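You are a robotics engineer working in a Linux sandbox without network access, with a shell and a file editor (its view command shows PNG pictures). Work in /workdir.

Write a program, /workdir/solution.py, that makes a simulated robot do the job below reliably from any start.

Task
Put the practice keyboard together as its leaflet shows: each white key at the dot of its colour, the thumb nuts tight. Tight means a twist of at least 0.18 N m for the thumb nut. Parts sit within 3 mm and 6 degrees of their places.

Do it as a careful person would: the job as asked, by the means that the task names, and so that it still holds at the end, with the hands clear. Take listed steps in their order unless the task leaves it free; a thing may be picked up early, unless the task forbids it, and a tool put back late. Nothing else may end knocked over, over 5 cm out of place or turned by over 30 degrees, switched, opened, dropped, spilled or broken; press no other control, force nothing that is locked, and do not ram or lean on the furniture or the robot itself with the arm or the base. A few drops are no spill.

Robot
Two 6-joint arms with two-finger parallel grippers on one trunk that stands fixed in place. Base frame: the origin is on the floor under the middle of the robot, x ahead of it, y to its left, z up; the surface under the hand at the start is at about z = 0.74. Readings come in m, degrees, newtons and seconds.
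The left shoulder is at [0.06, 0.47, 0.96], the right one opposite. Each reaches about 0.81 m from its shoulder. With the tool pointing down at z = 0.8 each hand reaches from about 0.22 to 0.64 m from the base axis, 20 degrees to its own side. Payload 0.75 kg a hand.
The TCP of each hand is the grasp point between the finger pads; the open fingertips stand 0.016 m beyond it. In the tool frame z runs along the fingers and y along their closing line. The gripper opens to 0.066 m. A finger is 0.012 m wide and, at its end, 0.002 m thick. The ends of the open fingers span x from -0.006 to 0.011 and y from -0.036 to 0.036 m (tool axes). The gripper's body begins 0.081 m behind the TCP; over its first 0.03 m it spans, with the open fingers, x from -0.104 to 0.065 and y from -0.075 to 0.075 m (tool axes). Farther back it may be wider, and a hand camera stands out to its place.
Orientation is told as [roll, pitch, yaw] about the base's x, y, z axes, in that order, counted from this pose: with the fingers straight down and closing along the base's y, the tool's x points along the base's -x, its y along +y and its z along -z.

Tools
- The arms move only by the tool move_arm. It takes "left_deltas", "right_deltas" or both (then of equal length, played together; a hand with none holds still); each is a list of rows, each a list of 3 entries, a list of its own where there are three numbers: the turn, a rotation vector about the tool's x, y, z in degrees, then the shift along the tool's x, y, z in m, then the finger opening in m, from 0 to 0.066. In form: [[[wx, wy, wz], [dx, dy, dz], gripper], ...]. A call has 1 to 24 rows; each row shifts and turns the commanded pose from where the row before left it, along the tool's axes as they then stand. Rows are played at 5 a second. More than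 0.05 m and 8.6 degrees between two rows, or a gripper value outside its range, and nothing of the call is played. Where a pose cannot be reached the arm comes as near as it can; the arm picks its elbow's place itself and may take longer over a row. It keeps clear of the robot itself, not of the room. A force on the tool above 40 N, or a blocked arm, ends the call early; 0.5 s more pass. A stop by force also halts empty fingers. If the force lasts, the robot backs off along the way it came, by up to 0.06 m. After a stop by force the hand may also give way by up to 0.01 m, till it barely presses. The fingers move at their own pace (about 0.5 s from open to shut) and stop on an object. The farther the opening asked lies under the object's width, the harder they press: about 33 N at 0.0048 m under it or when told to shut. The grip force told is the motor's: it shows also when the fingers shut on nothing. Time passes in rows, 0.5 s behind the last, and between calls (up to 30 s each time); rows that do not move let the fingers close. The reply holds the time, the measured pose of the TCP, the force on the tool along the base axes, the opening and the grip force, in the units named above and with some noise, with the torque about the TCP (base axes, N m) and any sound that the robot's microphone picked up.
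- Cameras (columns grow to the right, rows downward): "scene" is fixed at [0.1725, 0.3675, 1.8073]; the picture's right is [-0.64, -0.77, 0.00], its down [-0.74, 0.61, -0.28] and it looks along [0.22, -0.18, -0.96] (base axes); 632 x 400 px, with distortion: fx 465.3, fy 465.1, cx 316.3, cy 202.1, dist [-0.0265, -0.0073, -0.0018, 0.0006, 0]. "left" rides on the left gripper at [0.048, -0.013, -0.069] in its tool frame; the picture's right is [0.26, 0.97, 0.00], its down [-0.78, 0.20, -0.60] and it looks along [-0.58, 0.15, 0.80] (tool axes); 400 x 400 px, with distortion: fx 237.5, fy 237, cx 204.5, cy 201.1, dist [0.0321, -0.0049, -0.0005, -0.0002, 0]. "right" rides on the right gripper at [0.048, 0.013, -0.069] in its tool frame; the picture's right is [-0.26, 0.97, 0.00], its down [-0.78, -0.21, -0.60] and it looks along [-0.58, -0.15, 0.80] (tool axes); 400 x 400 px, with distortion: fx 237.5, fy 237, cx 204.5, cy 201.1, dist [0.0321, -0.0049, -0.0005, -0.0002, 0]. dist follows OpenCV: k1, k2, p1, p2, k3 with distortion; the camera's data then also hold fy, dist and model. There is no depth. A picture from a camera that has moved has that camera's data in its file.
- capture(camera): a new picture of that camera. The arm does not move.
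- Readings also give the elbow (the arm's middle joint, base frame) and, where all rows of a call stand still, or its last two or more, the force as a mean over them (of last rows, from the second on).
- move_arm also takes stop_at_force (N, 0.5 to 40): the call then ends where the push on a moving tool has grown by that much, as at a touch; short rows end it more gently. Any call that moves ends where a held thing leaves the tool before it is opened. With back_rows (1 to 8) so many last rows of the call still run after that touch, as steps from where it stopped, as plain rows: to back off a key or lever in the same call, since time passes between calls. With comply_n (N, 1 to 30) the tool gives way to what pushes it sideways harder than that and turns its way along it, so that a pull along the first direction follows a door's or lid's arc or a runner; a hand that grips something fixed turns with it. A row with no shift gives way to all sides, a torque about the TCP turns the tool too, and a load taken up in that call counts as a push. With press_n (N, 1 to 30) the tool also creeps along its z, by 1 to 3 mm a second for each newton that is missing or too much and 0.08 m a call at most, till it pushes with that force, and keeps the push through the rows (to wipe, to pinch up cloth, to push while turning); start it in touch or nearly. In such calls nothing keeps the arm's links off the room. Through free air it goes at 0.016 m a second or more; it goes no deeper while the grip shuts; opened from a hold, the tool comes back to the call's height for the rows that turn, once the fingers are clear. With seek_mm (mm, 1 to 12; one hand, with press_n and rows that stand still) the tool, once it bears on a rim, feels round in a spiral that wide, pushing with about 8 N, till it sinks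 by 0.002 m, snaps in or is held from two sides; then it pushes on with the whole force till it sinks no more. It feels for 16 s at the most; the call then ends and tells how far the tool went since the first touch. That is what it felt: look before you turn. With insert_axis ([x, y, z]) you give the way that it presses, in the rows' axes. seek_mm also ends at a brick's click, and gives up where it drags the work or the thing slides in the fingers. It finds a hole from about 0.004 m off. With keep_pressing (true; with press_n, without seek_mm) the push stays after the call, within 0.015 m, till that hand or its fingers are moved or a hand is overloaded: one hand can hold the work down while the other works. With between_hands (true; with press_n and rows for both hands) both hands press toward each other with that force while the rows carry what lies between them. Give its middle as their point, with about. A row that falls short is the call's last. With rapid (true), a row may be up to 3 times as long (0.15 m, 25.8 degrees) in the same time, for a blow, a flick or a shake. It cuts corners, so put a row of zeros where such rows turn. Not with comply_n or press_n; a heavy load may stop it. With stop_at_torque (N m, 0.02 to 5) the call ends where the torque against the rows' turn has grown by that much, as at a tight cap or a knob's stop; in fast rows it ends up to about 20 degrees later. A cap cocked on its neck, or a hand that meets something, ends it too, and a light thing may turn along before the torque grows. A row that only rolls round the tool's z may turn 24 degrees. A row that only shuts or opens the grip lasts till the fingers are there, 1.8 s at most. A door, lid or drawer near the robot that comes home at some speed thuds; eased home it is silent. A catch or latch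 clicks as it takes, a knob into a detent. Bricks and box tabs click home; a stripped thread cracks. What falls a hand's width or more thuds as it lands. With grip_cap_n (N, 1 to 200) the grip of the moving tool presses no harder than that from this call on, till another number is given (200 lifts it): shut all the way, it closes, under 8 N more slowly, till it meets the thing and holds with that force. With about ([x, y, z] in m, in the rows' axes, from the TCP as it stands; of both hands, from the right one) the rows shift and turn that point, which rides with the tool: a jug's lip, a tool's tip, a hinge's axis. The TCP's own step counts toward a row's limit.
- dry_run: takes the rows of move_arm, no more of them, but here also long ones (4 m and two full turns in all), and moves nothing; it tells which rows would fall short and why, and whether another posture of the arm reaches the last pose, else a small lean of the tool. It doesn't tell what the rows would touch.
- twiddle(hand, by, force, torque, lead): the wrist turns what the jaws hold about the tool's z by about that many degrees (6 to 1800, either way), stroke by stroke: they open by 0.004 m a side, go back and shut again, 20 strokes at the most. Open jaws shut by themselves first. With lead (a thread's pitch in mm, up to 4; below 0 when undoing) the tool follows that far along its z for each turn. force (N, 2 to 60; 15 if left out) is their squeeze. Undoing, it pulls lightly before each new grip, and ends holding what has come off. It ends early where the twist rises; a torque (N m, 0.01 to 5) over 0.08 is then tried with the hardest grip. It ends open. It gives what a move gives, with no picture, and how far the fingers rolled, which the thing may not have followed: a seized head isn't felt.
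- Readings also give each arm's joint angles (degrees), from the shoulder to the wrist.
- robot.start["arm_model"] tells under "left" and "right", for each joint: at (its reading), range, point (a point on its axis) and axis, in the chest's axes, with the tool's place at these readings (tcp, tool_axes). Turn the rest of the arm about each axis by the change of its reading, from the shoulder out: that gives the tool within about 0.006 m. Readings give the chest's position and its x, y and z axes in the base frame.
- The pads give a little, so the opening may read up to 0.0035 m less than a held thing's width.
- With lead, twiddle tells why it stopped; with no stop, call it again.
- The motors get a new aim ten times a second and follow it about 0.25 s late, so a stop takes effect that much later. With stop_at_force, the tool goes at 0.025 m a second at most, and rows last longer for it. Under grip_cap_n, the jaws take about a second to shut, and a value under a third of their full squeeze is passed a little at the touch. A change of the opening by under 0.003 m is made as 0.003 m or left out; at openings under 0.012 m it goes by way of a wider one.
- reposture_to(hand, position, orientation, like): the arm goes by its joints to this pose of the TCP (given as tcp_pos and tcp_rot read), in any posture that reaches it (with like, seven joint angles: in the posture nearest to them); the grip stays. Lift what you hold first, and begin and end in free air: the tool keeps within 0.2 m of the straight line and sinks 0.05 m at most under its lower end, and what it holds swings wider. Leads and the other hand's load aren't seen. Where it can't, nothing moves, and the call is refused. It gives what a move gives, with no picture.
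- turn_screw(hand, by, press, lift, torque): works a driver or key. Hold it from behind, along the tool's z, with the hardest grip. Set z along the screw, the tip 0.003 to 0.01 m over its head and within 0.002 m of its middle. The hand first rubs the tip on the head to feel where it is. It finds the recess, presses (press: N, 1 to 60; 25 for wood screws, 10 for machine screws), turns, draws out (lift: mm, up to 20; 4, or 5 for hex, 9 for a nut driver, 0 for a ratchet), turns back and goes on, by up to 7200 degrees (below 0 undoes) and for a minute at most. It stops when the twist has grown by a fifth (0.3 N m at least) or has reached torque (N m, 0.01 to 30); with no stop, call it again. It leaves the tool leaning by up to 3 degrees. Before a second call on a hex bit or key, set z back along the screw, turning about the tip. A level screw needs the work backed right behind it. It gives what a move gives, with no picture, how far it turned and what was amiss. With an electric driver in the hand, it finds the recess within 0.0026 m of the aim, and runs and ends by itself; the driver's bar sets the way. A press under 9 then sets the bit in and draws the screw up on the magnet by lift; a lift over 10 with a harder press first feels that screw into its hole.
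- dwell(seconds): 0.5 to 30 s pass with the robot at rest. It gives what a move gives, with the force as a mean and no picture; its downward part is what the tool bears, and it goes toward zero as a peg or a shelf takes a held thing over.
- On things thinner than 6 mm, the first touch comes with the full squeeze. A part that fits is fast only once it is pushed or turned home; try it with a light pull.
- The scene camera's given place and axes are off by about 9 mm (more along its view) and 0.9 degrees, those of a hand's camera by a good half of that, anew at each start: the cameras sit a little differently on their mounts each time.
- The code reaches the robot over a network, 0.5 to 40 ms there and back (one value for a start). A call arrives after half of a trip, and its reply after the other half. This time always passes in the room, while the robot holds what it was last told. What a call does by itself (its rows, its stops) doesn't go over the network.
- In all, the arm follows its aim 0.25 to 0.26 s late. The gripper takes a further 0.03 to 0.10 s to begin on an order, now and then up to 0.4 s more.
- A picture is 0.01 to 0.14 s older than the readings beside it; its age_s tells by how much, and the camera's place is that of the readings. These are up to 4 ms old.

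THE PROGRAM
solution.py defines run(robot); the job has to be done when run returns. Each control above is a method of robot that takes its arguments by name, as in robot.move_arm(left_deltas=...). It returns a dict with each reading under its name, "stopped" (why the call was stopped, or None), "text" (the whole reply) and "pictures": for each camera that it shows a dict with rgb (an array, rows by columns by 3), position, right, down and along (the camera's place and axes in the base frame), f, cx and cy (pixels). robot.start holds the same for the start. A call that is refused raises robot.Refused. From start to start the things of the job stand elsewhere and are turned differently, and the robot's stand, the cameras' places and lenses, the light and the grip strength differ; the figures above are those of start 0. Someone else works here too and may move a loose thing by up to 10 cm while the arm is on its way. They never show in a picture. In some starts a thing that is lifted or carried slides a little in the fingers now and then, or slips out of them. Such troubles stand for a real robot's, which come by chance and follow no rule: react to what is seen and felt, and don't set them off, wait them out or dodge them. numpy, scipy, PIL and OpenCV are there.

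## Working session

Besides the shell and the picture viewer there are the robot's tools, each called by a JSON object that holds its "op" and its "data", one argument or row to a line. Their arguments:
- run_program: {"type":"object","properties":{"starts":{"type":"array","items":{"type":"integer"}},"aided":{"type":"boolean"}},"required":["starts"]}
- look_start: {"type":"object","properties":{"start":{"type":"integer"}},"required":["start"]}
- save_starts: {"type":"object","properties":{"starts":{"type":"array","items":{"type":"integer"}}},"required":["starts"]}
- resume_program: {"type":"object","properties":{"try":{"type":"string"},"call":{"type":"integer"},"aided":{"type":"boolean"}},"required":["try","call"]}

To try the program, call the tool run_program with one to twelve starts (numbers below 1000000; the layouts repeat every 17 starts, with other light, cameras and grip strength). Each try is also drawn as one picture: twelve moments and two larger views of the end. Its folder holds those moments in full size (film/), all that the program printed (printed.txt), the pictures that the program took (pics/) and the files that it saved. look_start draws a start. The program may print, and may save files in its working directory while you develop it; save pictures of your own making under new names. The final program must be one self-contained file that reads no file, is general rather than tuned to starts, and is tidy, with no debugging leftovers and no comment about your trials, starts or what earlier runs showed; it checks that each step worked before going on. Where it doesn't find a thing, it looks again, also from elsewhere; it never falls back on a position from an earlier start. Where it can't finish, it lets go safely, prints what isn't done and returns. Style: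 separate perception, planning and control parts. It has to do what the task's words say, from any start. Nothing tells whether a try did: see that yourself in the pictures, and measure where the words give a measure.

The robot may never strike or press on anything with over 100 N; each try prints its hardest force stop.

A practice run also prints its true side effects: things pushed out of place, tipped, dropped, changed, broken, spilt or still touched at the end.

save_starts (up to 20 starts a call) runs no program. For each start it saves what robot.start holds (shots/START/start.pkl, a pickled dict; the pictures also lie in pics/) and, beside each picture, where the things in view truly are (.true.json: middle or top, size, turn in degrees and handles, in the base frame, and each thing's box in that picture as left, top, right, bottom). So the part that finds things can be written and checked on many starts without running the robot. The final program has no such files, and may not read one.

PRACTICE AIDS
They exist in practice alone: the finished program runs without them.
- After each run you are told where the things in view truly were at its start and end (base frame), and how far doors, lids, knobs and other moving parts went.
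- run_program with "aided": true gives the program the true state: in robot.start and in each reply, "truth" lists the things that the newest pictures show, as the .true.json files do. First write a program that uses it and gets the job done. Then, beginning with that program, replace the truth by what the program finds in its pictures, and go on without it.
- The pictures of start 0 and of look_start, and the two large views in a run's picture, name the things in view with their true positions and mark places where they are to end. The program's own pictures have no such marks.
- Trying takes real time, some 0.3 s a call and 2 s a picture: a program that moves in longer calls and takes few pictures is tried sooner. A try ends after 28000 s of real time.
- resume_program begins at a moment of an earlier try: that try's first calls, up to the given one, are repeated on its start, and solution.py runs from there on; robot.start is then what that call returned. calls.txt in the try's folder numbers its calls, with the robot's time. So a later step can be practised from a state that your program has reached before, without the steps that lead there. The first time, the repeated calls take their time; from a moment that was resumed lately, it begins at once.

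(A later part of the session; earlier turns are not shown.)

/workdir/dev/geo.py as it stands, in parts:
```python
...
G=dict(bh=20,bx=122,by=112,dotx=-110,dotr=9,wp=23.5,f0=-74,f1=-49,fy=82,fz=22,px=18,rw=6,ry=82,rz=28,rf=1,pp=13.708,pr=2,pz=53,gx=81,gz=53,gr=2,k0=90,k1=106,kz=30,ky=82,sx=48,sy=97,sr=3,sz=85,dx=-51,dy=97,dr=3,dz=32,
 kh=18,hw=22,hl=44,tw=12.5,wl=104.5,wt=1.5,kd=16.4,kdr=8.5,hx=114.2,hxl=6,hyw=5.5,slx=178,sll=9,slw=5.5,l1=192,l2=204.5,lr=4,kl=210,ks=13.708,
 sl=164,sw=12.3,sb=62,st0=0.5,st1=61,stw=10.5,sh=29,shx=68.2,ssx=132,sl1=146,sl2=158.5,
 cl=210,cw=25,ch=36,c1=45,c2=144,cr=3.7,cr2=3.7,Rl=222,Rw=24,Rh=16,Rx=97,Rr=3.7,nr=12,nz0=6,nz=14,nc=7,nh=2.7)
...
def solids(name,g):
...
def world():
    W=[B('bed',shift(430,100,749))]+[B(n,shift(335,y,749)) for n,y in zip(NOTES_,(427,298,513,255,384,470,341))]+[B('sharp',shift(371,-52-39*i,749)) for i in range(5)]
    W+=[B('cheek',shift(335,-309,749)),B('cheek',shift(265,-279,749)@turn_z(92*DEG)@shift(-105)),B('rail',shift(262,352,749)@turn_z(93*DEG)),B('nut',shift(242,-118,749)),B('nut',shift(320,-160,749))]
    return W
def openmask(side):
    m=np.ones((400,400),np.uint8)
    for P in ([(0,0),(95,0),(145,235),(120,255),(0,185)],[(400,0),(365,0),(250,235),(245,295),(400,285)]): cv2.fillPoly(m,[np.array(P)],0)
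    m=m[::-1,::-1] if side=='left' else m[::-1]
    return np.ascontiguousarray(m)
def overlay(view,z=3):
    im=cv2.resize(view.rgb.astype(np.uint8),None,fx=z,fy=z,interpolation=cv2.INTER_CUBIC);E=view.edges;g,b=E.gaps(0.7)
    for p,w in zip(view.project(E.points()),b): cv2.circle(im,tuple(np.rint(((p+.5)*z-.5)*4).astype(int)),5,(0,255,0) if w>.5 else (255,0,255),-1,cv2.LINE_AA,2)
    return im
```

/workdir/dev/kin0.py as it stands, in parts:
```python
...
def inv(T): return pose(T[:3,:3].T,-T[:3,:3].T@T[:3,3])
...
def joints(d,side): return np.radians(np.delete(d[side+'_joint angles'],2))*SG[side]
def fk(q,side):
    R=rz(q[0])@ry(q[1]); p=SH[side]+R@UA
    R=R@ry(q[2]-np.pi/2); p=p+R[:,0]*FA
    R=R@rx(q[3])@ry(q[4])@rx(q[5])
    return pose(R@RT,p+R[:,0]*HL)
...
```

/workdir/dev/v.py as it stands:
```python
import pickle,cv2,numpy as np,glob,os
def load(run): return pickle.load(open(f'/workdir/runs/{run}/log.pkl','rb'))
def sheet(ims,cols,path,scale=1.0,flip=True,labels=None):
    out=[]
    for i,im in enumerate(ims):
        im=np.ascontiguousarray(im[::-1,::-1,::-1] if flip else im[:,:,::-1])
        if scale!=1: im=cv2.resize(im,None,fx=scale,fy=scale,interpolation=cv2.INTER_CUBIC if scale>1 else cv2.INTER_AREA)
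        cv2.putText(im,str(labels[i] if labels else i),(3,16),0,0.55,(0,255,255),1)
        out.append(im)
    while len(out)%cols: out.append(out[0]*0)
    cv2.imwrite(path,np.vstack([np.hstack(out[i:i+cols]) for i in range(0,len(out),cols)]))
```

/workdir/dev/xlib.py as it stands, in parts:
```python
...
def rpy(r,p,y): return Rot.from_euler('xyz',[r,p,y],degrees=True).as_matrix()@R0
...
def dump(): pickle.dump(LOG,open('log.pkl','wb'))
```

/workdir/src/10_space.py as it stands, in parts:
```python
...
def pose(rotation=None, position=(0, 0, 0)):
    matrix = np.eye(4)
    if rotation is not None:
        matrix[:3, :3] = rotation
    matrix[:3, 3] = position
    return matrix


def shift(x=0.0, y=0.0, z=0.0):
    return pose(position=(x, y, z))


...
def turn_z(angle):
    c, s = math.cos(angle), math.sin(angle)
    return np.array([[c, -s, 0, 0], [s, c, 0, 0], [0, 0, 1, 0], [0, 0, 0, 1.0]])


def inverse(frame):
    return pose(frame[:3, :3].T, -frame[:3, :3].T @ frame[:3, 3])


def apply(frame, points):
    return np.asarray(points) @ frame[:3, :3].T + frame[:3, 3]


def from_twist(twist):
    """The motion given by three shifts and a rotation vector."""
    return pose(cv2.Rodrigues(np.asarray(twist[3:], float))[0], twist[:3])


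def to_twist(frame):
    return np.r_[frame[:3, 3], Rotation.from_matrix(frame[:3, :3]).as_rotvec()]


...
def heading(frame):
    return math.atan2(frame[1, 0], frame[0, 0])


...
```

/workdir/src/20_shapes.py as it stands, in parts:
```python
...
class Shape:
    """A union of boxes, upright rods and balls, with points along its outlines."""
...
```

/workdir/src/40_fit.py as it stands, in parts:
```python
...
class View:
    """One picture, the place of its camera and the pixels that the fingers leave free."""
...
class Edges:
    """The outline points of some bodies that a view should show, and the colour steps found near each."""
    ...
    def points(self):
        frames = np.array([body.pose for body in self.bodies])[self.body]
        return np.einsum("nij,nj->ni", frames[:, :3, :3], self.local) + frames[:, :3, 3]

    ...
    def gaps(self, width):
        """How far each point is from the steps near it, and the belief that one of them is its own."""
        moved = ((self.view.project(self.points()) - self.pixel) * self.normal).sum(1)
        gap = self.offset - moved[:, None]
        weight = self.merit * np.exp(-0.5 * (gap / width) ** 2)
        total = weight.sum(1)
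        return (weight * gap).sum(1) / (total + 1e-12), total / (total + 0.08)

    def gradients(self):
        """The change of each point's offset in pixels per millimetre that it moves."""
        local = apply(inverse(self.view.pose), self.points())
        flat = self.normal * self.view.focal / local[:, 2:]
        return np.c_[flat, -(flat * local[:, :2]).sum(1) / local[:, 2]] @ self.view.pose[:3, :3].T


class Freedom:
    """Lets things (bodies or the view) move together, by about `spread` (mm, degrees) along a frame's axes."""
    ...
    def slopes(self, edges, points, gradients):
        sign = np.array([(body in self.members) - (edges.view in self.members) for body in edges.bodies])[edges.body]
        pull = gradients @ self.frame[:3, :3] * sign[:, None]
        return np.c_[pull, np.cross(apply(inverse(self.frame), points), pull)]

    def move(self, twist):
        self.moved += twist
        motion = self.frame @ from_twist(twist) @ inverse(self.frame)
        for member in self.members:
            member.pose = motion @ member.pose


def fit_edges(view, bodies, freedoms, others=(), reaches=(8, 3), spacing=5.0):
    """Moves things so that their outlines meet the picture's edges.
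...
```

View /workdir/pics/a.png

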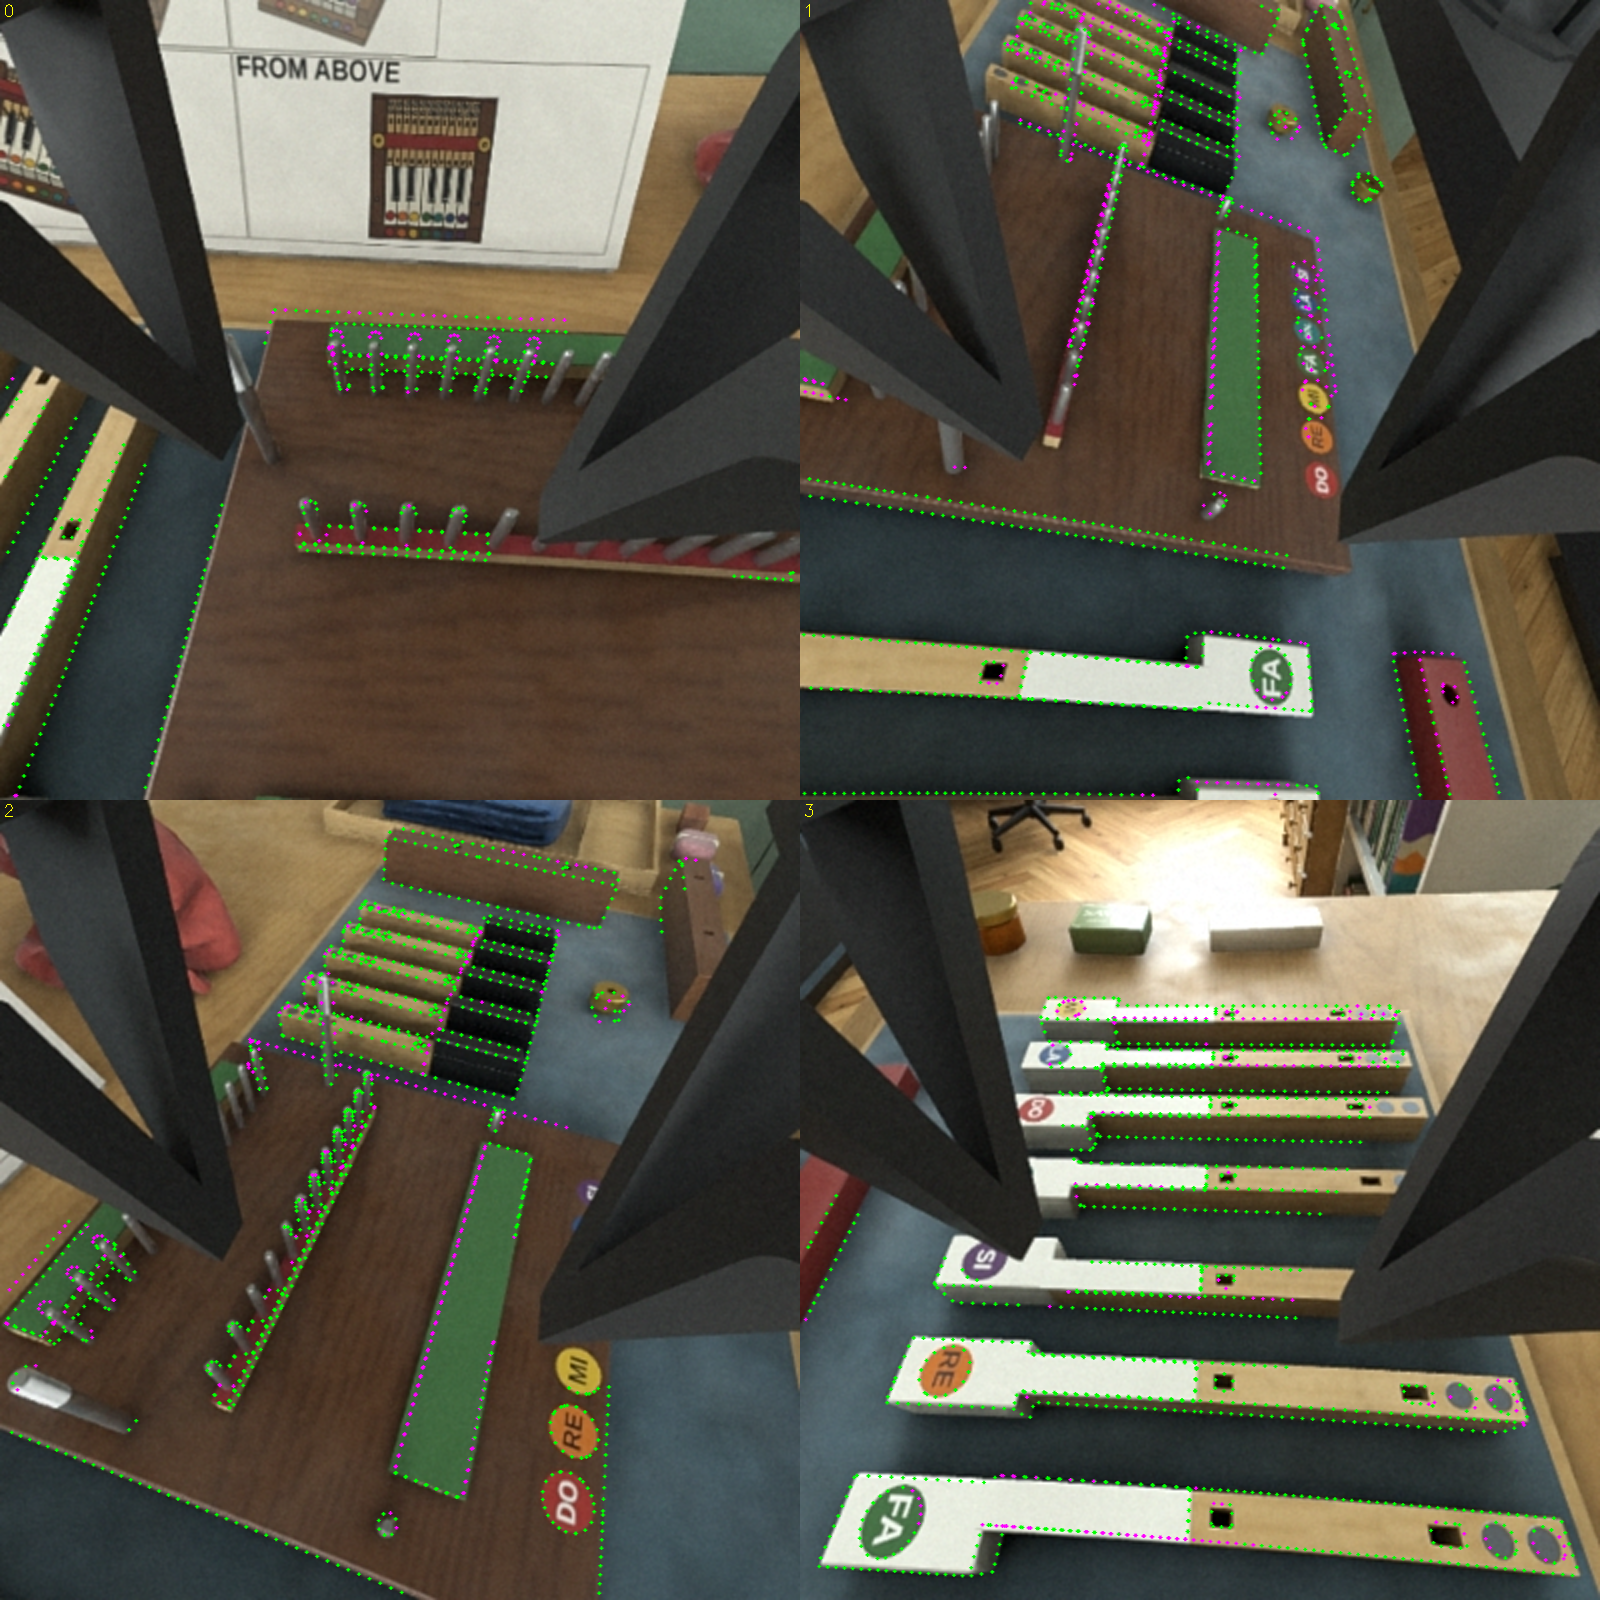

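```bash
cd /workdir && cat > dev/ba1.py <<'E'
from geo import *
from scipy.optimize import least_squares
from xlib import rpy
rng=np.random.default_rng(0)
def mm(T): T=T.copy();T[:3,3]*=1000;return T
def views(run):
    out=[];last={}
    for k,e in enumerate(load(run)):
        if e['kind']=='move': last=e['d']
        elif e['cam']!='scene':
            s=e['cam'];v=View(e['d']['pictures'][s]);v.free=openmask(s);v.side=s;v.tag=e['tag'];v.run=run;v.d=last;v.told=v.pose.copy();v.cmd=mm(pose(e['cR'],e['cp']))
            v.q=kin0.joints(last,s);v.tcp=mm(pose(rpy(*last[s+'_tcp_rot']),last[s+'_tcp_pos']));v.key=(run,k);out.append(v)
    return out
RUNS=['004_start5','004_start22','004_start39']
if __name__=='__main__':
  W=world();res={}
  for run in RUNS:
    V=views(run)
    for side in('left','right'):
        U=[v for v in V if v.side==side and v.tag!='fing'];M=inverse(U[0].tcp)@U[0].told
        pred=lambda v,x: mm(kin0.fk(v.q+x[:6]*DEG,side))@M@from_twist(x[6:]*[1,1,1,DEG,DEG,DEG])
        def tr(v,x,reaches):
            v.pose=pred(v,x);r=fit_edges(v,W,[Freedom([v],v.pose,[8,8,8,3,3,3])],reaches=reaches,spacing=8);return sum(s*n for s,n in r.values())/max(1,sum(n for s,n in r.values()))
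        sig=np.array([2,1,1,1.5,1.5,1.5,3,3,3,.5,.5,.5]);x=np.zeros(12);done=[]
        for v in U:
            best=(0,None)
            for t in range(60 if not done else 12):
                s=tr(v,x+(rng.normal(size=12)*sig*(1 if not done else .4) if t else 0),(16,8,3))
                if s>best[0]: best=(s,v.pose)
                if s>0.56: break
            v.pose=best[1];v.s=best[0]
            if v.s>0.5: done.append(v);res[v.key]=v.pose
            if done: x=least_squares(lambda x:np.r_[x/sig,np.ravel([to_twist(inverse(pred(u,x))@u.pose)/[1.5,1.5,1.5,.007,.007,.007] for u in done])],x,loss='soft_l1',max_nfev=5).x
        print(run,side,x,np.array([v.s for v in U if v.tag[0]!='j']),flush=True)
  pickle.dump(res,open('dev/cams1.pkl','wb'))
E
cat > dev/ba2.py <<'E'
from ba1 import *
import scipy.sparse as sp
cams=pickle.load(open('dev/cams2.pkl' if os.path.exists('dev/cams2.pkl') else 'dev/cams1.pkl','rb'))
V=[v for r in RUNS for v in views(r) if v.key in cams and v.tag[0]!='j']
for v in V: v.pose=cams[v.key]
W=world()
if 'W' in cams:
    for b,T in zip(W,cams['W']): b.pose=T
fixed=dict(kl=210,sl=164,cl=210,Rl=222,kh=18,bx=122,by=112)
keys=[k for k in G if k not in fixed]
S=np.array([1,1,1,DEG,DEG,DEG])
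for it,(reach,width) in enumerate(eval(sys.argv[1])):
    for b in W: b.shape=Shape(solids(b.name,G))
    dG=[]
    for b in W:
        base=np.array([s[2]+s[3] for s in solids(b.name,G)]);dG.append(np.stack([np.array([s[2]+s[3] for s in solids(b.name,{**G,k:G[k]+.01})])-base for k in keys],-1)/.01)
    n=len(keys)+3*len(W);H=np.zeros((n,n));g=np.zeros(n);per=[];tot=[]
    for v in V:
        E=Edges(v,W,[],reach,5);v.edges=E;gap,bel=E.gaps(width);P=E.points();gr=E.gradients();tot.append(E.gaps(.7)[1].mean())
        J=np.zeros((len(P),n))
        for k,b in enumerate(W):
            m=E.body==k;so=E.solid[m];fr=(E.local[m]-b.shape.low[so])/(b.shape.high[so]-b.shape.low[so]);gl=gr[m]@b.pose[:3,:3]
            J[m,:len(keys)]=np.einsum('ni,nik->nk',np.c_[gl*(1-fr),gl*fr],dG[k][so])
            J[m,len(keys)+3*k:len(keys)+3*k+3]=np.c_[gl[:,:2],np.cross(E.local[m],gl)[:,2]*DEG]*(k>0)
        f=Freedom([v],v.pose,[5,5,5,2,2,2]);Jc=f.slopes(E,P,gr);w=bel/width**2*np.clip(150/np.linalg.norm(P-v.pose[:3,3],axis=1),0,1)**2
        A=np.linalg.inv(Jc.T*w@Jc+np.diag(1/f.spread**2));Bm=Jc.T*w@J;c=Jc.T*w@gap
        H+=J.T*w@J-Bm.T@A@Bm;g+=J.T*w@gap-Bm.T@A@c;per.append((f,A,Bm,c))
    d=np.linalg.solve(H+np.eye(n)*2,g)
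    for f,A,Bm,c in per: f.move(A@(c-Bm@d))
    for k,x in zip(keys,d): G[k]=float(G[k]+x)
    G['rf']=max(G['rf'],.2);G['wt']=max(G['wt'],.2);G['fz']=max(G['fz'],G['bh']+.3)
    for b,x in zip(W,d[len(keys):].reshape(-1,3)): b.pose=b.pose@shift(x[0],x[1])@turn_z(x[2]*DEG)
    print(it,np.mean(tot).round(3),np.min(tot).round(2),np.abs(d).max().round(2),flush=True)
json.dump(G,open('dev/G.json','w'));cams.update({v.key:v.pose for v in V});cams['W']=[b.pose for b in W];pickle.dump(cams,open('dev/cams2.pkl','wb'))
print(' '.join(f'{k}={x:.2f}' for k,x in G.items()))
print('; '.join(f'{b.name} {b.pose[:2,3]} {heading(b.pose)/DEG:.2f}' for b in W))
E
time python3 dev/ba1.py && time python3 dev/ba2.py "[(6,2.5)]*4+[(4,1.5)]*4+[(3,.8)]*4"
```

```text
004_start5 left [ 1.33  0.17 -1.03 -2.01  2.61 -1.35 -1.28  5.65 -0.34  0.95  0.26  0.07] [0.7  0.72 0.67 0.65 0.67 0.65 0.72 0.69 0.66 0.68 0.66 0.64 0.65 0.62 0.63 0.7  0.63 0.61 0.69 0.7  0.74 0.74 0.67 0.71 0.79 0.73 0.71 0.74 0.82 0.78 0.74 0.7  0.73 0.76 0.69 0.73]
004_start5 right [ 1.16  0.84 -1.77 -2.94  1.69  2.49  1.03  3.21  4.07 -0.87  0.34  0.52] [0.71 0.67 0.59 0.65 0.69 0.57 0.82 0.79 0.58 0.83 0.75 0.78 0.56 0.86 0.9  0.88]
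004_start22 left [ 1.27  0.25 -1.04 -1.96  2.62 -1.69  3.39 -1.76  5.89  0.62  0.36 -0.  ] [0.71 0.74 0.65 0.63 0.67 0.67 0.71 0.66 0.67 0.69 0.64 0.66 0.63 0.57 0.58 0.69 0.65 0.62 0.68 0.72 0.73 0.71 0.64 0.72 0.79 0.75 0.78 0.73 0.76 0.74 0.77 0.68 0.7  0.74 0.67 0.73]
004_start22 right [ 1.05  0.98 -1.36 -2.82  1.16  2.41  0.99 -0.92  4.65  0.04  0.08  0.23] [0.69 0.68 0.57 0.64 0.7  0.58 0.84 0.79 0.59 0.83 0.73 0.77 0.68 0.87 0.9  0.89]
004_start39 left [ 1.22  0.12 -0.82 -1.89  2.39 -1.39 -5.39 -2.72  8.82  0.36  0.43  0.19] [0.69 0.74 0.67 0.61 0.69 0.66 0.67 0.65 0.63 0.68 0.64 0.68 0.62 0.57 0.61 0.68 0.62 0.57 0.69 0.69 0.73 0.74 0.66 0.74 0.78 0.69 0.75 0.65 0.79 0.79 0.71 0.69 0.71 0.7  0.7  0.77]
004_start39 right [  1.11   0.97  -1.76  -2.85   1.57   2.54   3.24  -0.62 -19.19  -0.23  -0.13   0.01] [0.56 0.72 0.55 0.7  0.7  0.6  0.85 0.82 0.57 0.84 0.75 0.76 0.58 0.86 0.89 0.88]
0 0.702 0.54 2.17
1 0.753 0.56 1.56
2 0.77 0.56 1.16
3 0.777 0.56 0.76
4 0.781 0.54 0.44
5 0.788 0.57 0.32
6 0.791 0.57 0.22
7 0.792 0.57 0.15
8 0.792 0.57 0.27
9 0.796 0.58 0.17
10 0.797 0.58 0.14
11 0.797 0.58 0.16
bh=16.72 bx=122.00 by=112.00 dotx=-109.44 dotr=9.06 wp=23.71 f0=-74.03 f1=-45.93 fy=83.18 fz=19.76 px=19.82 rw=6.52 ry=83.32 rz=25.91 rf=0.20 pp=13.84 pr=1.52 pz=53.96 gx=83.28 gz=47.74 gr=1.63 k0=95.27 k1=111.57 kz=26.66 ky=83.35 sx=51.11 sy=98.42 sr=2.64 sz=83.76 dx=-50.07 dy=99.03 dr=2.59 dz=30.70 kh=18.00 hw=21.61 hl=44.42 tw=13.09 wl=105.36 wt=0.38 kd=16.97 kdr=8.86 hx=114.41 hxl=6.48 hyw=4.58 slx=177.58 sll=8.30 slw=4.48 l1=191.72 l2=203.73 lr=4.05 kl=210.00 ks=13.79 sl=164.00 sw=12.61 sb=58.69 st0=1.96 st1=58.69 stw=10.04 sh=28.81 shx=67.90 ssx=131.16 sl1=145.34 sl2=157.40 cl=210.00 cw=24.66 ch=36.37 c1=45.07 c2=145.59 cr=3.72 cr2=3.81 Rl=222.00 Rw=23.73 Rh=15.35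 Rx=98.23 Rr=3.89 nr=12.20 nz0=4.94 nz=14.42 nc=4.99 nh=2.94
bed [430. 100.] 0.00; do [334.78 429.38] 0.05; re [334.9 299.6] -0.22; mi [334.61 514.93] -0.37; fa [334.95 255.88] -0.39; sol [334.8 385.7] -0.33; la [334.7  472.11] -0.13; si [334.83 342.95] -0.05; sharp [371.47 -53.37] -0.03; sharp [371.47 -92.78] 0.05; sharp [ 371.48 -132.04] 0.12; sharp [ 371.47 -171.01] -0.00; sharp [ 371.48 -210.16] -0.01; cheek [ 335.24 -311.48] -0.12; cheek [ 269.13 -385.96] 92.35; rail [261.57 353.62] 92.29; nut [ 242.36 -119.32] -0.45; nut [ 320.62 -162.26] -0.21
real	1m40.438s
user	1m36.557s
sys	0m2.360s

real	1m37.492s
user	1m35.342s
sys	0m0.235s
```

```bash
cd /workdir && python3 - <<'E'
s=open('dev/ba2.py').read()
s=s.replace("n=len(keys)+3*len(W);","n0=len(keys)+3*len(W);n=n0+30;")
s=s.replace("        f=Freedom([v]","        u=(E.pixel-v.centre)/v.focal;o=n0+5*v.ci;J[:,o:o+5]=np.c_[E.normal*u,E.normal,(E.normal*u).sum(1)*(u*u).sum(1)]\n        f=Freedom([v]")
s=s.replace("d[len(keys):].reshape","d[len(keys):n0].reshape")
s=s.replace("W=world()","W=world();I=cams.get('I',np.zeros((6,5)))\ndef addi(D):\n    for v in V: v.ci=RUNS.index(v.run)*2+(v.side=='right');x=D[v.ci];v.focal+=x[:2];v.centre+=x[2:4];v.distortion[0]+=x[4]/237\naddi(I)")
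s=s.replace("    G['rf']=max","    addi(d[n0:].reshape(6,5));I=I+d[n0:].reshape(6,5);cams['I']=I\n    G['rf']=max")
s+="print(I);print(np.array(tot)[:52])\n"
open('dev/ba2.py','w').write(s)
E
time python3 dev/ba2.py "[(8,3)]*3+[(4,1.5)]*4+[(3,.8)]*5"; python3 -c "
import pickle
for i in (0,1,5,9):
    p=pickle.load(open(f'shots/{i}/start.pkl','rb'))['pictures']
    for s in ('left','right'): print([p[s][k] for k in ('f','fy','cx','cy','dist')])
"
```

```text
0 0.792 0.54 1.35
1 0.782 0.54 1.13
2 0.775 0.54 0.92
3 0.775 0.54 0.96
4 0.788 0.57 0.61
5 0.791 0.57 0.47
6 0.793 0.58 0.35
7 0.793 0.58 0.4
8 0.797 0.58 0.34
9 0.798 0.58 0.33
10 0.799 0.58 0.35
11 0.799 0.58 0.28
bh=16.73 bx=122.00 by=112.00 dotx=-109.44 dotr=9.06 wp=23.72 f0=-74.02 f1=-45.88 fy=83.20 fz=19.74 px=19.96 rw=6.56 ry=83.39 rz=25.96 rf=0.20 pp=13.85 pr=1.52 pz=54.41 gx=83.48 gz=48.12 gr=1.69 k0=95.33 k1=111.60 kz=26.87 ky=83.40 sx=51.29 sy=98.49 sr=2.67 sz=84.43 dx=-50.03 dy=99.08 dr=2.57 dz=30.83 kh=18.00 hw=21.65 hl=44.45 tw=13.09 wl=105.37 wt=0.35 kd=16.99 kdr=8.87 hx=114.38 hxl=6.48 hyw=4.58 slx=177.48 sll=8.28 slw=4.47 l1=191.62 l2=203.63 lr=4.05 kl=210.00 ks=13.80 sl=164.00 sw=12.63 sb=58.64 st0=3.57 st1=58.65 stw=9.98 sh=28.99 shx=67.86 ssx=131.19 sl1=145.35 sl2=157.42 cl=210.00 cw=24.71 ch=36.57 c1=45.13 c2=145.89 cr=3.72 cr2=3.83 Rl=222.00 Rw=23.84 Rh=15.40 Rx=98.16 Rr=3.84 nr=11.94 nz0=5.17 nz=15.55 nc=4.44 nh=2.89
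bed [430. 100.] 0.00; do [335.12 429.41] -0.07; re [334.98 299.64] -0.27; mi [335.21 515.01] -0.57; fa [334.99 255.88] -0.41; sol [335.03 385.67] -0.40; la [335.16 472.2 ] -0.29; si [335.02 342.97] -0.08; sharp [371.66 -53.5 ] 0.03; sharp [371.63 -92.85] 0.08; sharp [ 371.64 -132.12] 0.14; sharp [ 371.62 -171.11] 0.02; sharp [ 371.62 -210.18] -0.03; cheek [ 335.52 -311.72] -0.01; cheek [ 269.73 -386.38] 92.42; rail [261.61 353.6 ] 92.30; nut [ 242.9  -120.24] -0.62; nut [ 321.93 -163.6 ] -0.23
[[ 3.62  2.43 -1.47  3.78 -0.07]
 [ 1.69  1.16 -0.69  2.01  0.52]
 [ 2.5   1.59 -1.33  2.61  0.24]
 [ 2.21  1.6  -0.25  2.74  0.31]
 [ 3.08  1.8  -1.32  3.23  0.  ]
 [ 1.55  0.49 -0.53  2.53 -0.06]]
[0.83 0.83 0.82 0.78 0.82 0.79 0.82 0.82 0.77 0.83 0.8  0.76 0.76 0.79 0.75 0.82 0.81 0.72 0.82 0.79 0.81 0.81 0.77 0.79 0.88 0.81 0.84 0.87 0.88 0.86 0.86 0.82 0.81 0.84 0.78 0.8  0.78 0.78 0.69
 0.79 0.75 0.69 0.87 0.88 0.66 0.89 0.8  0.79 0.61 0.88 0.9  0.9 ]
[237.5, 237.0, 204.5, 201.1, array([ 0.0321, -0.0049, -0.0005, -0.0002,  0.    ])]
[237.5, 237.0, 204.5, 201.1, array([ 0.0321, -0.0049, -0.0005, -0.0002,  0.    ])]
[237.5, 237.0, 204.5, 201.1, array([ 0.0321, -0.0049, -0.0005, -0.0002,  0.    ])]
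[237.5, 237.0, 204.5, 201.1, array([ 0.0321, -0.0049, -0.0005, -0.0002,  0.    ])]
[237.5, 237.0, 204.5, 201.1, array([ 0.0321, -0.0049, -0.0005, -0.0002,  0.    ])]
[237.5, 237.0, 204.5, 201.1, array([ 0.0321, -0.0049, -0.0005, -0.0002,  0.    ])]
[237.5, 237.0, 204.5, 201.1, array([ 0.0321, -0.0049, -0.0005, -0.0002,  0.    ])]
[237.5, 237.0, 204.5, 201.1, array([ 0.0321, -0.0049, -0.0005, -0.0002,  0.    ])]
real	1m36.970s
user	1m35.387s
sys	0m0.487s
```

```bash
cd /workdir && python3 - <<'E'
s=open('dev/ba2.py').read()
s=s.replace("fixed=dict(kl=210,sl=164,cl=210,Rl=222,kh=18,bx=122,by=112)","fixed=dict(kh=18);W0=world()")
s=s.replace("    d=np.linalg.solve(H+np.eye(n)*2,g)","""    for k in range(1,14):
        o=len(keys)+3*k;mid=lambda b:apply(b.pose,[100,0,0])[1]
        H[o+1,o+1]+=3000;g[o+1]+=3000*(W0[k].pose[1,3]-W[k].pose[1,3]);H[o+2,o+2]+=1e5;g[o+2]-=1e5*heading(W[k].pose)/DEG
    if len(sys.argv)>2:
        for o in range(n0,n): H[o,o]+=1e5;g[o]-=1e5*I.ravel()[o-n0]
    d=np.linalg.solve(H+np.eye(n)*.5,g)""")
open('dev/ba2.py','w').write(s)
E
time python3 dev/ba2.py "[(6,2)]*3+[(4,1.5)]*5+[(3,1)]*6"; cat > dev/t2.py <<'E'
from ba1 import *
cams=pickle.load(open('dev/cams2.pkl','rb'));W=world()
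for b,T in zip(W,cams['W']): b.pose=T
V=[v for v in views(RUNS[0]) if v.key in cams and v.tag[0]!='j'];ims=[]
for i in (17,41,44,48):
    v=V[i];v.pose=cams[v.key];x=cams['I'][int(v.side=='right')];v.focal+=x[:2];v.centre+=x[2:4];v.edges=Edges(v,W,[],3,7);ims.append(overlay(v,2))
sheet(ims,2,'pics/a.png')
E
python3 dev/t2.py
```

```text
0 0.794 0.57 2.72Traceback (most recent call last):
  File "/workdir/dev/ba2.py", line 22, in <module>
    E=Edges(v,W,[],reach,5);v.edges=E;gap,bel=E.gaps(width);P=E.points();gr=E.gradients();tot.append(E.gaps(.7)[1].mean())
                                              ~~~~~~^^^^^^^
  File "<string>", line 140, in gaps
AttributeError: 'Edges' object has no attribute 'offset'

real	0m12.686s
user	0m11.858s
sys	0m0.578s
```

View /workdir/pics/a.png

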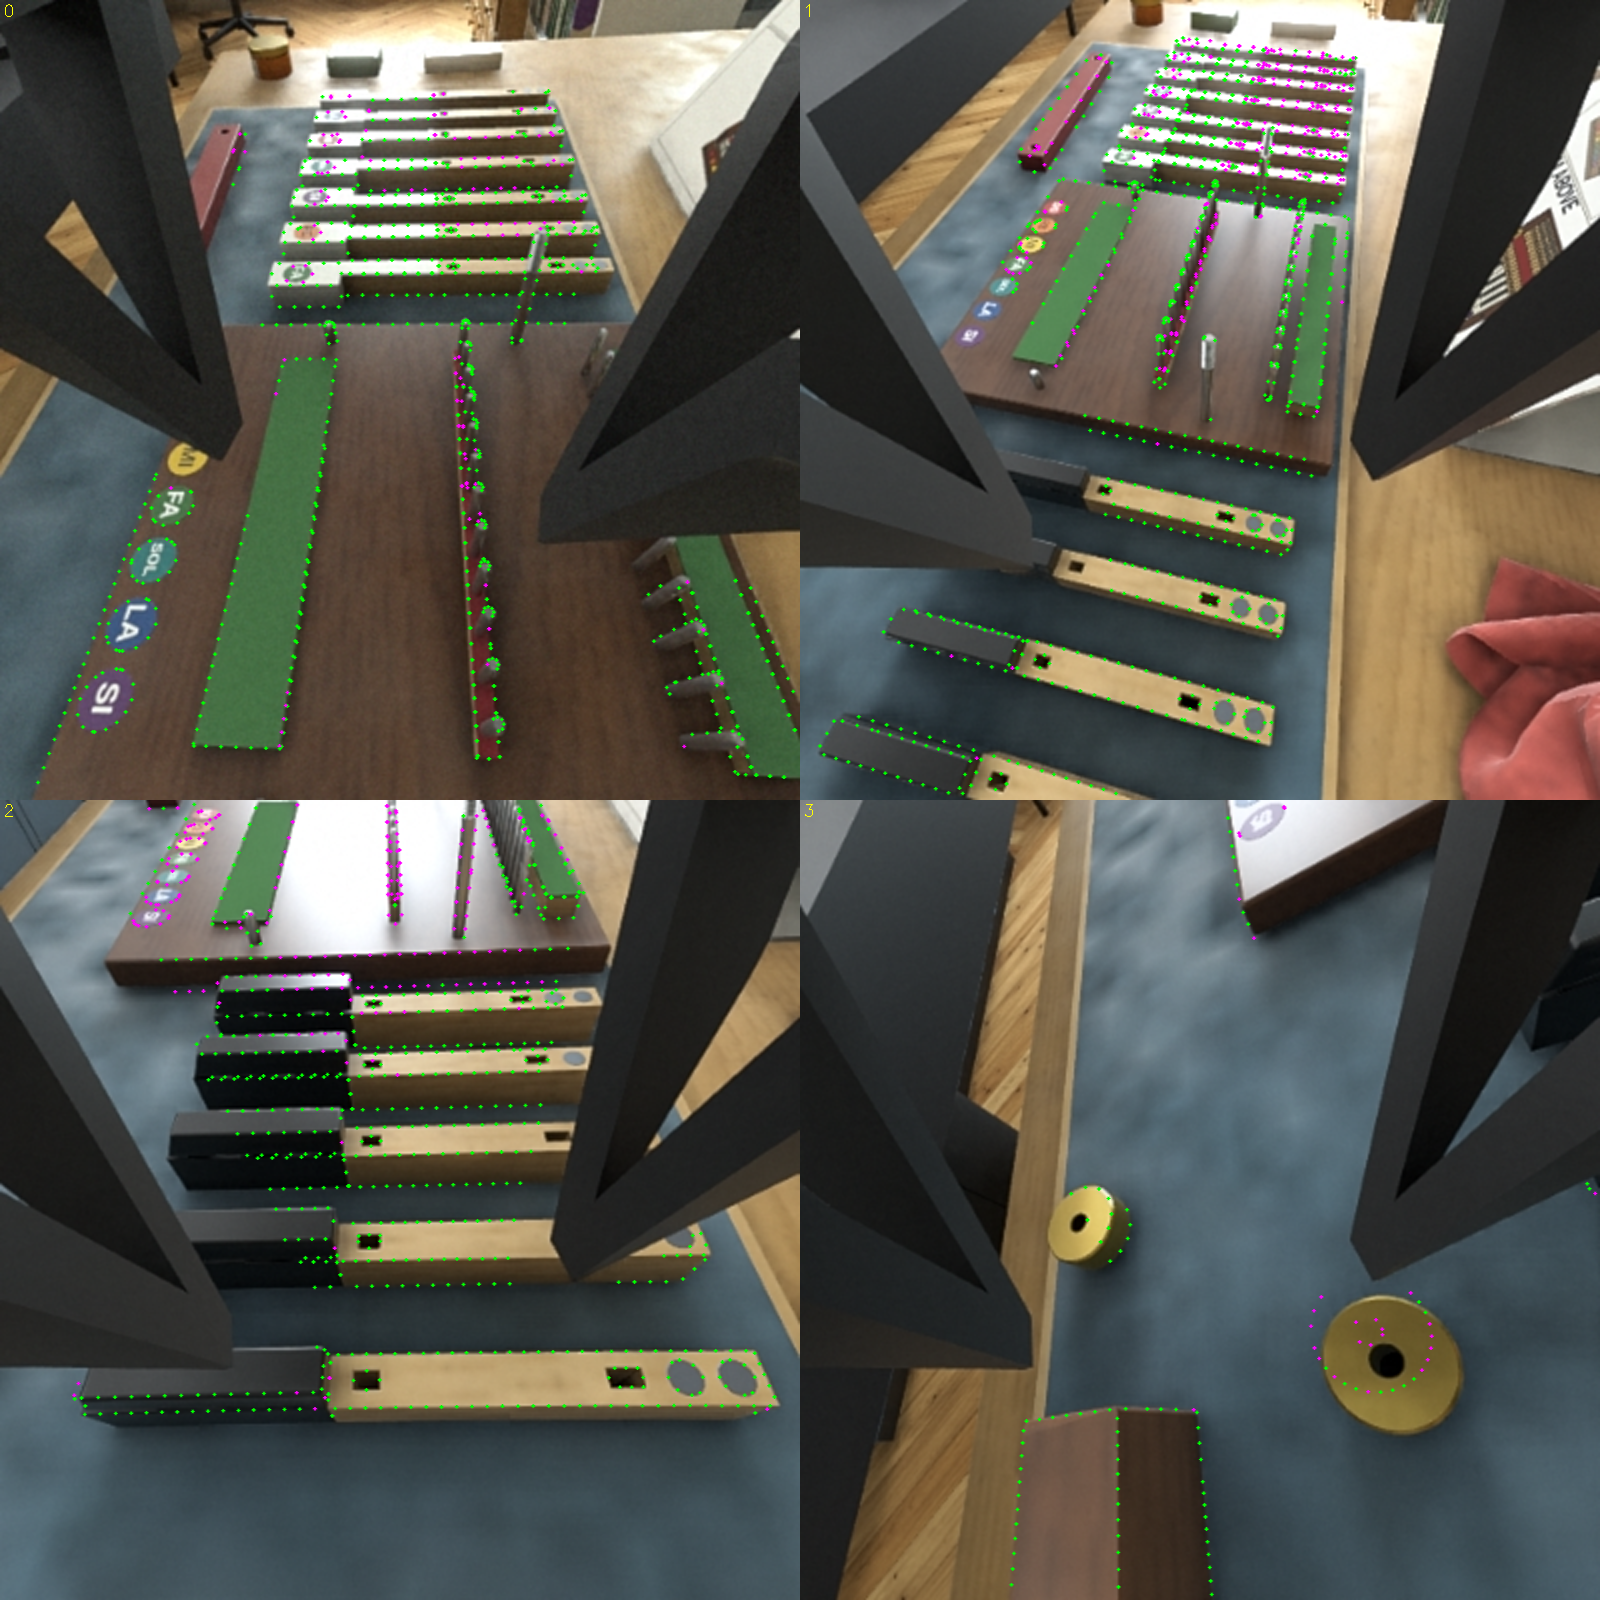

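```bash
cd /workdir
python3 - <<'E'
s=open('dev/ba2.py').read()
s=s.replace("fixed=dict(kh=18)","V=[v for v in V if len(Edges(v,W,[],3,5).body)>330];print(len(V))\nfixed=dict(kh=18)")
s=s.replace("G['wt']=max(G['wt'],.2)","G['wt']=max(G['wt'],.3);G['nc']=7")
open('dev/ba2.py','w').write(s)
E
time python3 dev/ba2.py "[(6,2)]*3+[(4,1.5)]*5+[(3,1)]*6"
```

```text
142
0 0.79 0.57 2.72Traceback (most recent call last):
  File "/workdir/dev/ba2.py", line 23, in <module>
    E=Edges(v,W,[],reach,5);v.edges=E;gap,bel=E.gaps(width);P=E.points();gr=E.gradients();tot.append(E.gaps(.7)[1].mean())
                                              ~~~~~~^^^^^^^
  File "<string>", line 140, in gaps
AttributeError: 'Edges' object has no attribute 'offset'

real	0m18.896s
user	0m18.225s
sys	0m0.404s
```

```bash
cd /workdir && sed -n 20,50p dev/ba2.py | cut -c1-220
```

```text
        base=np.array([s[2]+s[3] for s in solids(b.name,G)]);dG.append(np.stack([np.array([s[2]+s[3] for s in solids(b.name,{**G,k:G[k]+.01})])-base for k in keys],-1)/.01)
    n0=len(keys)+3*len(W);n=n0+30;H=np.zeros((n,n));g=np.zeros(n);per=[];tot=[]
    for v in V:
        E=Edges(v,W,[],reach,5);v.edges=E;gap,bel=E.gaps(width);P=E.points();gr=E.gradients();tot.append(E.gaps(.7)[1].mean())
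        J=np.zeros((len(P),n))
        for k,b in enumerate(W):
            m=E.body==k;so=E.solid[m];fr=(E.local[m]-b.shape.low[so])/(b.shape.high[so]-b.shape.low[so]);gl=gr[m]@b.pose[:3,:3]
            J[m,:len(keys)]=np.einsum('ni,nik->nk',np.c_[gl*(1-fr),gl*fr],dG[k][so])
            J[m,len(keys)+3*k:len(keys)+3*k+3]=np.c_[gl[:,:2],np.cross(E.local[m],gl)[:,2]*DEG]*(k>0)
        u=(E.pixel-v.centre)/v.focal;o=n0+5*v.ci;J[:,o:o+5]=np.c_[E.normal*u,E.normal,(E.normal*u).sum(1)*(u*u).sum(1)]
        f=Freedom([v],v.pose,[5,5,5,2,2,2]);Jc=f.slopes(E,P,gr);w=bel/width**2*np.clip(150/np.linalg.norm(P-v.pose[:3,3],axis=1),0,1)**2
        A=np.linalg.inv(Jc.T*w@Jc+np.diag(1/f.spread**2));Bm=Jc.T*w@J;c=Jc.T*w@gap
        H+=J.T*w@J-Bm.T@A@Bm;g+=J.T*w@gap-Bm.T@A@c;per.append((f,A,Bm,c))
    for k in range(1,14):
        o=len(keys)+3*k;mid=lambda b:apply(b.pose,[100,0,0])[1]
        H[o+1,o+1]+=3000;g[o+1]+=3000*(W0[k].pose[1,3]-W[k].pose[1,3]);H[o+2,o+2]+=1e5;g[o+2]-=1e5*heading(W[k].pose)/DEG
    if len(sys.argv)>2:
        for o in range(n0,n): H[o,o]+=1e5;g[o]-=1e5*I.ravel()[o-n0]
    d=np.linalg.solve(H+np.eye(n)*.5,g)
    for f,A,Bm,c in per: f.move(A@(c-Bm@d))
    for k,x in zip(keys,d): G[k]=float(G[k]+x)
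    addi(d[n0:].reshape(6,5));I=I+d[n0:].reshape(6,5);cams['I']=I
    G['rf']=max(G['rf'],.2);G['wt']=max(G['wt'],.3);G['nc']=7;G['fz']=max(G['fz'],G['bh']+.3)
    for b,x in zip(W,d[len(keys):n0].reshape(-1,3)): b.pose=b.pose@shift(x[0],x[1])@turn_z(x[2]*DEG)
    print(it,np.mean(tot).round(3),np.min(tot).round(2),np.abs(d).max().round(2),flush=True)
json.dump(G,open('dev/G.json','w'));cams.update({v.key:v.pose for v in V});cams['W']=[b.pose for b in W];pickle.dump(cams,open('dev/cams2.pkl','wb'))
print(' '.join(f'{k}={x:.2f}' for k,x in G.items()))
print('; '.join(f'{b.name} {b.pose[:2,3]} {heading(b.pose)/DEG:.2f}' for b in W))
print(I);print(np.array(tot)[:52])
```

```bash
cd /workdir && sed -i 's/^        E=Edges(v,W,\[\],reach,5);v.edges=E;/        E=Edges(v,W,[],reach,5);v.edges=E\n        if not len(E.body): print(v.key,v.pose,cams[v.key],v.focal,v.centre,v.distortion)\n        /' dev/ba2.py && python3 dev/ba2.py "[(6,2)]*3" 2>&1 | tail -18
```

```text
142
0 0.79 0.57 2.72
('004_start22', 24) [[  1.02   0.08  -0.01 451.64]
 [  0.07  -0.81  -0.62 255.37]
 [ -0.05   0.61  -0.82 942.43]
 [  0.     0.     0.     1.  ]] [[  1.     0.08  -0.01 452.6 ]
 [  0.06  -0.8   -0.61 256.27]
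 [ -0.06   0.6   -0.81 941.89]
 [  0.     0.     0.     1.  ]] [241.01 239.36] [204.18 204.65] [ 0.03 -0.   -0.   -0.    0.  ]
Traceback (most recent call last):
  File "/workdir/dev/ba2.py", line 25, in <module>
    gap,bel=E.gaps(width);P=E.points();gr=E.gradients();tot.append(E.gaps(.7)[1].mean())
            ~~~~~~^^^^^^^
  File "<string>", line 140, in gaps
AttributeError: 'Edges' object has no attribute 'offset'
```

```bash
cd /workdir && python3 - <<'E'
s=open('src/10_space.py').read()
s=s.replace("def apply(",'''def rigid(frame):
    """The same frame with its rounding errors taken out."""
    rotation = frame[:3, :3]
    return pose(1.5 * rotation - 0.5 * rotation @ rotation.T @ rotation, frame[:3, 3])


def apply(''')
open('src/10_space.py','w').write(s)
s=open('src/40_fit.py').read()
s=s.replace("member.pose = motion @ member.pose","member.pose = rigid(motion @ member.pose)")
open('src/40_fit.py','w').write(s)
E
cat > /tmp/f.py <<'E'
import sys; sys.path.insert(0,'dev')
from geo import *
c=pickle.load(open('dev/cams2.pkl','rb'))
for k in c:
    if isinstance(k,tuple): c[k]=rigid(rigid(rigid(c[k])))
c['I']*=0
pickle.dump(c,open('dev/cams2.pkl','wb'))
E
python3 /tmp/f.py; time python3 dev/ba2.py "[(8,3)]*3+[(4,1.5)]*6+[(3,1)]*7"
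```

```text
144
0 0.442 0.26 4.63
1 0.658 0.46 2.44
2 0.713 0.49 1.39
3 0.738 0.51 1.37
4 0.762 0.54 0.75
5 0.772 0.57 0.57
6 0.777 0.59 0.47
7 0.78 0.6 0.39
8 0.782 0.6 0.4
9 0.784 0.61 0.47
10 0.79 0.61 0.41
11 0.792 0.61 0.44
12 0.793 0.62 0.37
13 0.793 0.62 0.27
14 0.794 0.63 0.42
15 0.794 0.63 0.48
bh=16.59 bx=121.68 by=111.24 dotx=-109.19 dotr=8.99 wp=23.47 f0=-73.99 f1=-45.97 fy=82.61 fz=19.44 px=19.47 rw=6.49 ry=82.80 rz=25.84 rf=0.20 pp=13.76 pr=1.51 pz=54.16 gx=82.69 gz=48.04 gr=1.66 k0=94.61 k1=110.95 kz=26.72 ky=82.89 sx=50.74 sy=97.95 sr=2.63 sz=84.11 dx=-50.12 dy=98.36 dr=2.57 dz=30.58 kh=18.00 hw=21.52 hl=44.34 tw=13.04 wl=105.22 wt=0.38 kd=16.96 kdr=8.83 hx=114.30 hxl=6.44 hyw=4.57 slx=177.35 sll=8.28 slw=4.44 l1=191.50 l2=203.50 lr=4.04 kl=210.19 ks=13.66 sl=163.72 sw=12.53 sb=58.52 st0=4.22 st1=58.57 stw=10.02 sh=28.77 shx=67.72 ssx=130.76 sl1=144.88 sl2=156.92 cl=209.02 cw=24.64 ch=36.53 c1=44.90 c2=144.98 cr=2.65 cr2=2.52 Rl=222.99 Rw=23.62 Rh=15.41 Rx=98.85 Rr=3.83 nr=10.66 nz0=7.08 nz=14.22 nc=7.00 nh=2.48
bed [430. 100.] 0.00; do [334.08 427.3 ] 0.02; re [334.55 298.07] 0.00; mi [333.6  512.85] -0.01; fa [334.75 254.64] -0.03; sol [334.18 383.75] -0.02; la [333.92 470.  ] 0.00; si [334.4  341.28] 0.02; sharp [371.41 -52.02] -0.00; sharp [371.39 -91.02] -0.00; sharp [ 371.4  -130.01] 0.00; sharp [ 371.39 -169.  ] -0.00; sharp [ 371.42 -207.99] 0.00; cheek [ 335.91 -309.  ] -0.00; cheek [ 270.71 -383.14] 92.52; rail [261.42 352.9 ] 92.58; nut [ 245.22 -117.6 ] -1.34; nut [ 323.06 -164.97] -1.19
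[[ 4.65  3.11 -0.76  4.58 -0.74]
 [ 1.22 -0.01 -0.38  3.15  0.2 ]
 [ 3.73  2.4  -0.68  3.64 -0.42]
 [ 2.33  1.1   0.07  3.99  0.  ]
 [ 3.77  2.19 -0.69  4.04 -0.51]
 [ 1.83  0.17  0.08  4.24 -0.03]]
[0.82 0.84 0.82 0.79 0.82 0.78 0.81 0.82 0.76 0.83 0.8  0.76 0.75 0.79 0.75 0.82 0.81 0.72 0.83 0.79 0.81 0.81 0.77 0.79 0.88 0.81 0.84 0.85 0.88 0.82 0.84 0.82 0.78 0.84 0.78 0.8  0.77 0.78 0.69
 0.78 0.76 0.68 0.88 0.87 0.67 0.89 0.82 0.81 0.8  0.83 0.79 0.76]
real	2m8.092s
user	2m6.995s
sys	0m0.389s
```

```bash
cd /workdir && cp dev/G.json dev/G_freeI.json && cp dev/cams2.pkl dev/cams2_freeI.pkl && python3 - <<'E'
import json
g=json.load(open('dev/G.json'));g.update(cr=3.7,cr2=3.7,nr=12,nh=2.9,st0=1.5);json.dump(g,open('dev/G.json','w'))
E
time python3 dev/ba2.py "[(8,3)]*2+[(4,1.5)]*5+[(3,1)]*6" fix
```

```text
144
0 0.787 0.6 4.65
1 0.77 0.62 1.17
2 0.768 0.61 0.82
3 0.781 0.64 0.38
4 0.784 0.65 0.16
5 0.785 0.65 0.15
6 0.786 0.65 0.15
7 0.787 0.65 0.27
8 0.792 0.65 0.2
9 0.793 0.65 0.22
10 0.794 0.65 0.2
11 0.794 0.66 0.2
12 0.794 0.66 0.21
bh=16.59 bx=121.63 by=111.24 dotx=-109.17 dotr=8.99 wp=23.48 f0=-73.97 f1=-46.00 fy=82.60 fz=19.49 px=19.39 rw=6.47 ry=82.80 rz=25.77 rf=0.20 pp=13.75 pr=1.52 pz=53.59 gx=82.60 gz=47.48 gr=1.64 k0=94.58 k1=110.90 kz=26.50 ky=82.87 sx=50.63 sy=97.91 sr=2.64 sz=82.96 dx=-50.20 dy=98.32 dr=2.56 dz=30.50 kh=18.00 hw=21.48 hl=44.30 tw=13.02 wl=105.17 wt=0.40 kd=16.92 kdr=8.83 hx=114.25 hxl=6.43 hyw=4.57 slx=177.24 sll=8.28 slw=4.44 l1=191.35 l2=203.33 lr=4.04 kl=210.04 ks=13.67 sl=163.64 sw=12.48 sb=58.54 st0=3.86 st1=58.53 stw=10.07 sh=28.55 shx=67.71 ssx=130.71 sl1=144.83 sl2=156.84 cl=208.82 cw=24.55 ch=36.11 c1=44.97 c2=144.74 cr=2.65 cr2=2.53 Rl=223.91 Rw=23.57 Rh=15.32 Rx=99.38 Rr=3.89 nr=12.45 nz0=4.41 nz=14.81 nc=7.00 nh=3.16
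bed [430. 100.] 0.00; do [334.08 427.31] 0.02; re [334.61 298.06] 0.00; mi [333.58 512.85] -0.01; fa [334.81 254.63] -0.03; sol [334.2  383.76] -0.02; la [333.92 470.  ] 0.00; si [334.41 341.28] 0.02; sharp [371.38 -52.02] -0.00; sharp [371.36 -91.02] -0.00; sharp [ 371.37 -130.01] 0.00; sharp [ 371.38 -169.  ] -0.00; sharp [ 371.38 -208.  ] -0.00; cheek [ 335.82 -309.  ] -0.00; cheek [ 270.38 -382.92] 92.56; rail [261.48 353.39] 92.55; nut [ 242.73 -118.07] -1.47; nut [ 323.56 -167.97] 0.44
[[ 0. -0. -0. -0. -0.]
 [-0.  0. -0.  0.  0.]
 [ 0. -0. -0. -0. -0.]
 [-0.  0. -0.  0.  0.]
 [ 0. -0. -0. -0. -0.]
 [-0.  0.  0.  0.  0.]]
[0.82 0.84 0.82 0.78 0.81 0.78 0.81 0.82 0.75 0.84 0.81 0.76 0.75 0.79 0.74 0.83 0.81 0.72 0.83 0.79 0.81 0.8  0.79 0.79 0.88 0.8  0.84 0.84 0.88 0.84 0.83 0.82 0.79 0.84 0.77 0.8  0.77 0.78 0.68
 0.78 0.77 0.68 0.87 0.87 0.66 0.89 0.86 0.85 0.8  0.83 0.79 0.76]
real	1m44.323s
user	1m42.948s
sys	0m0.602s
```

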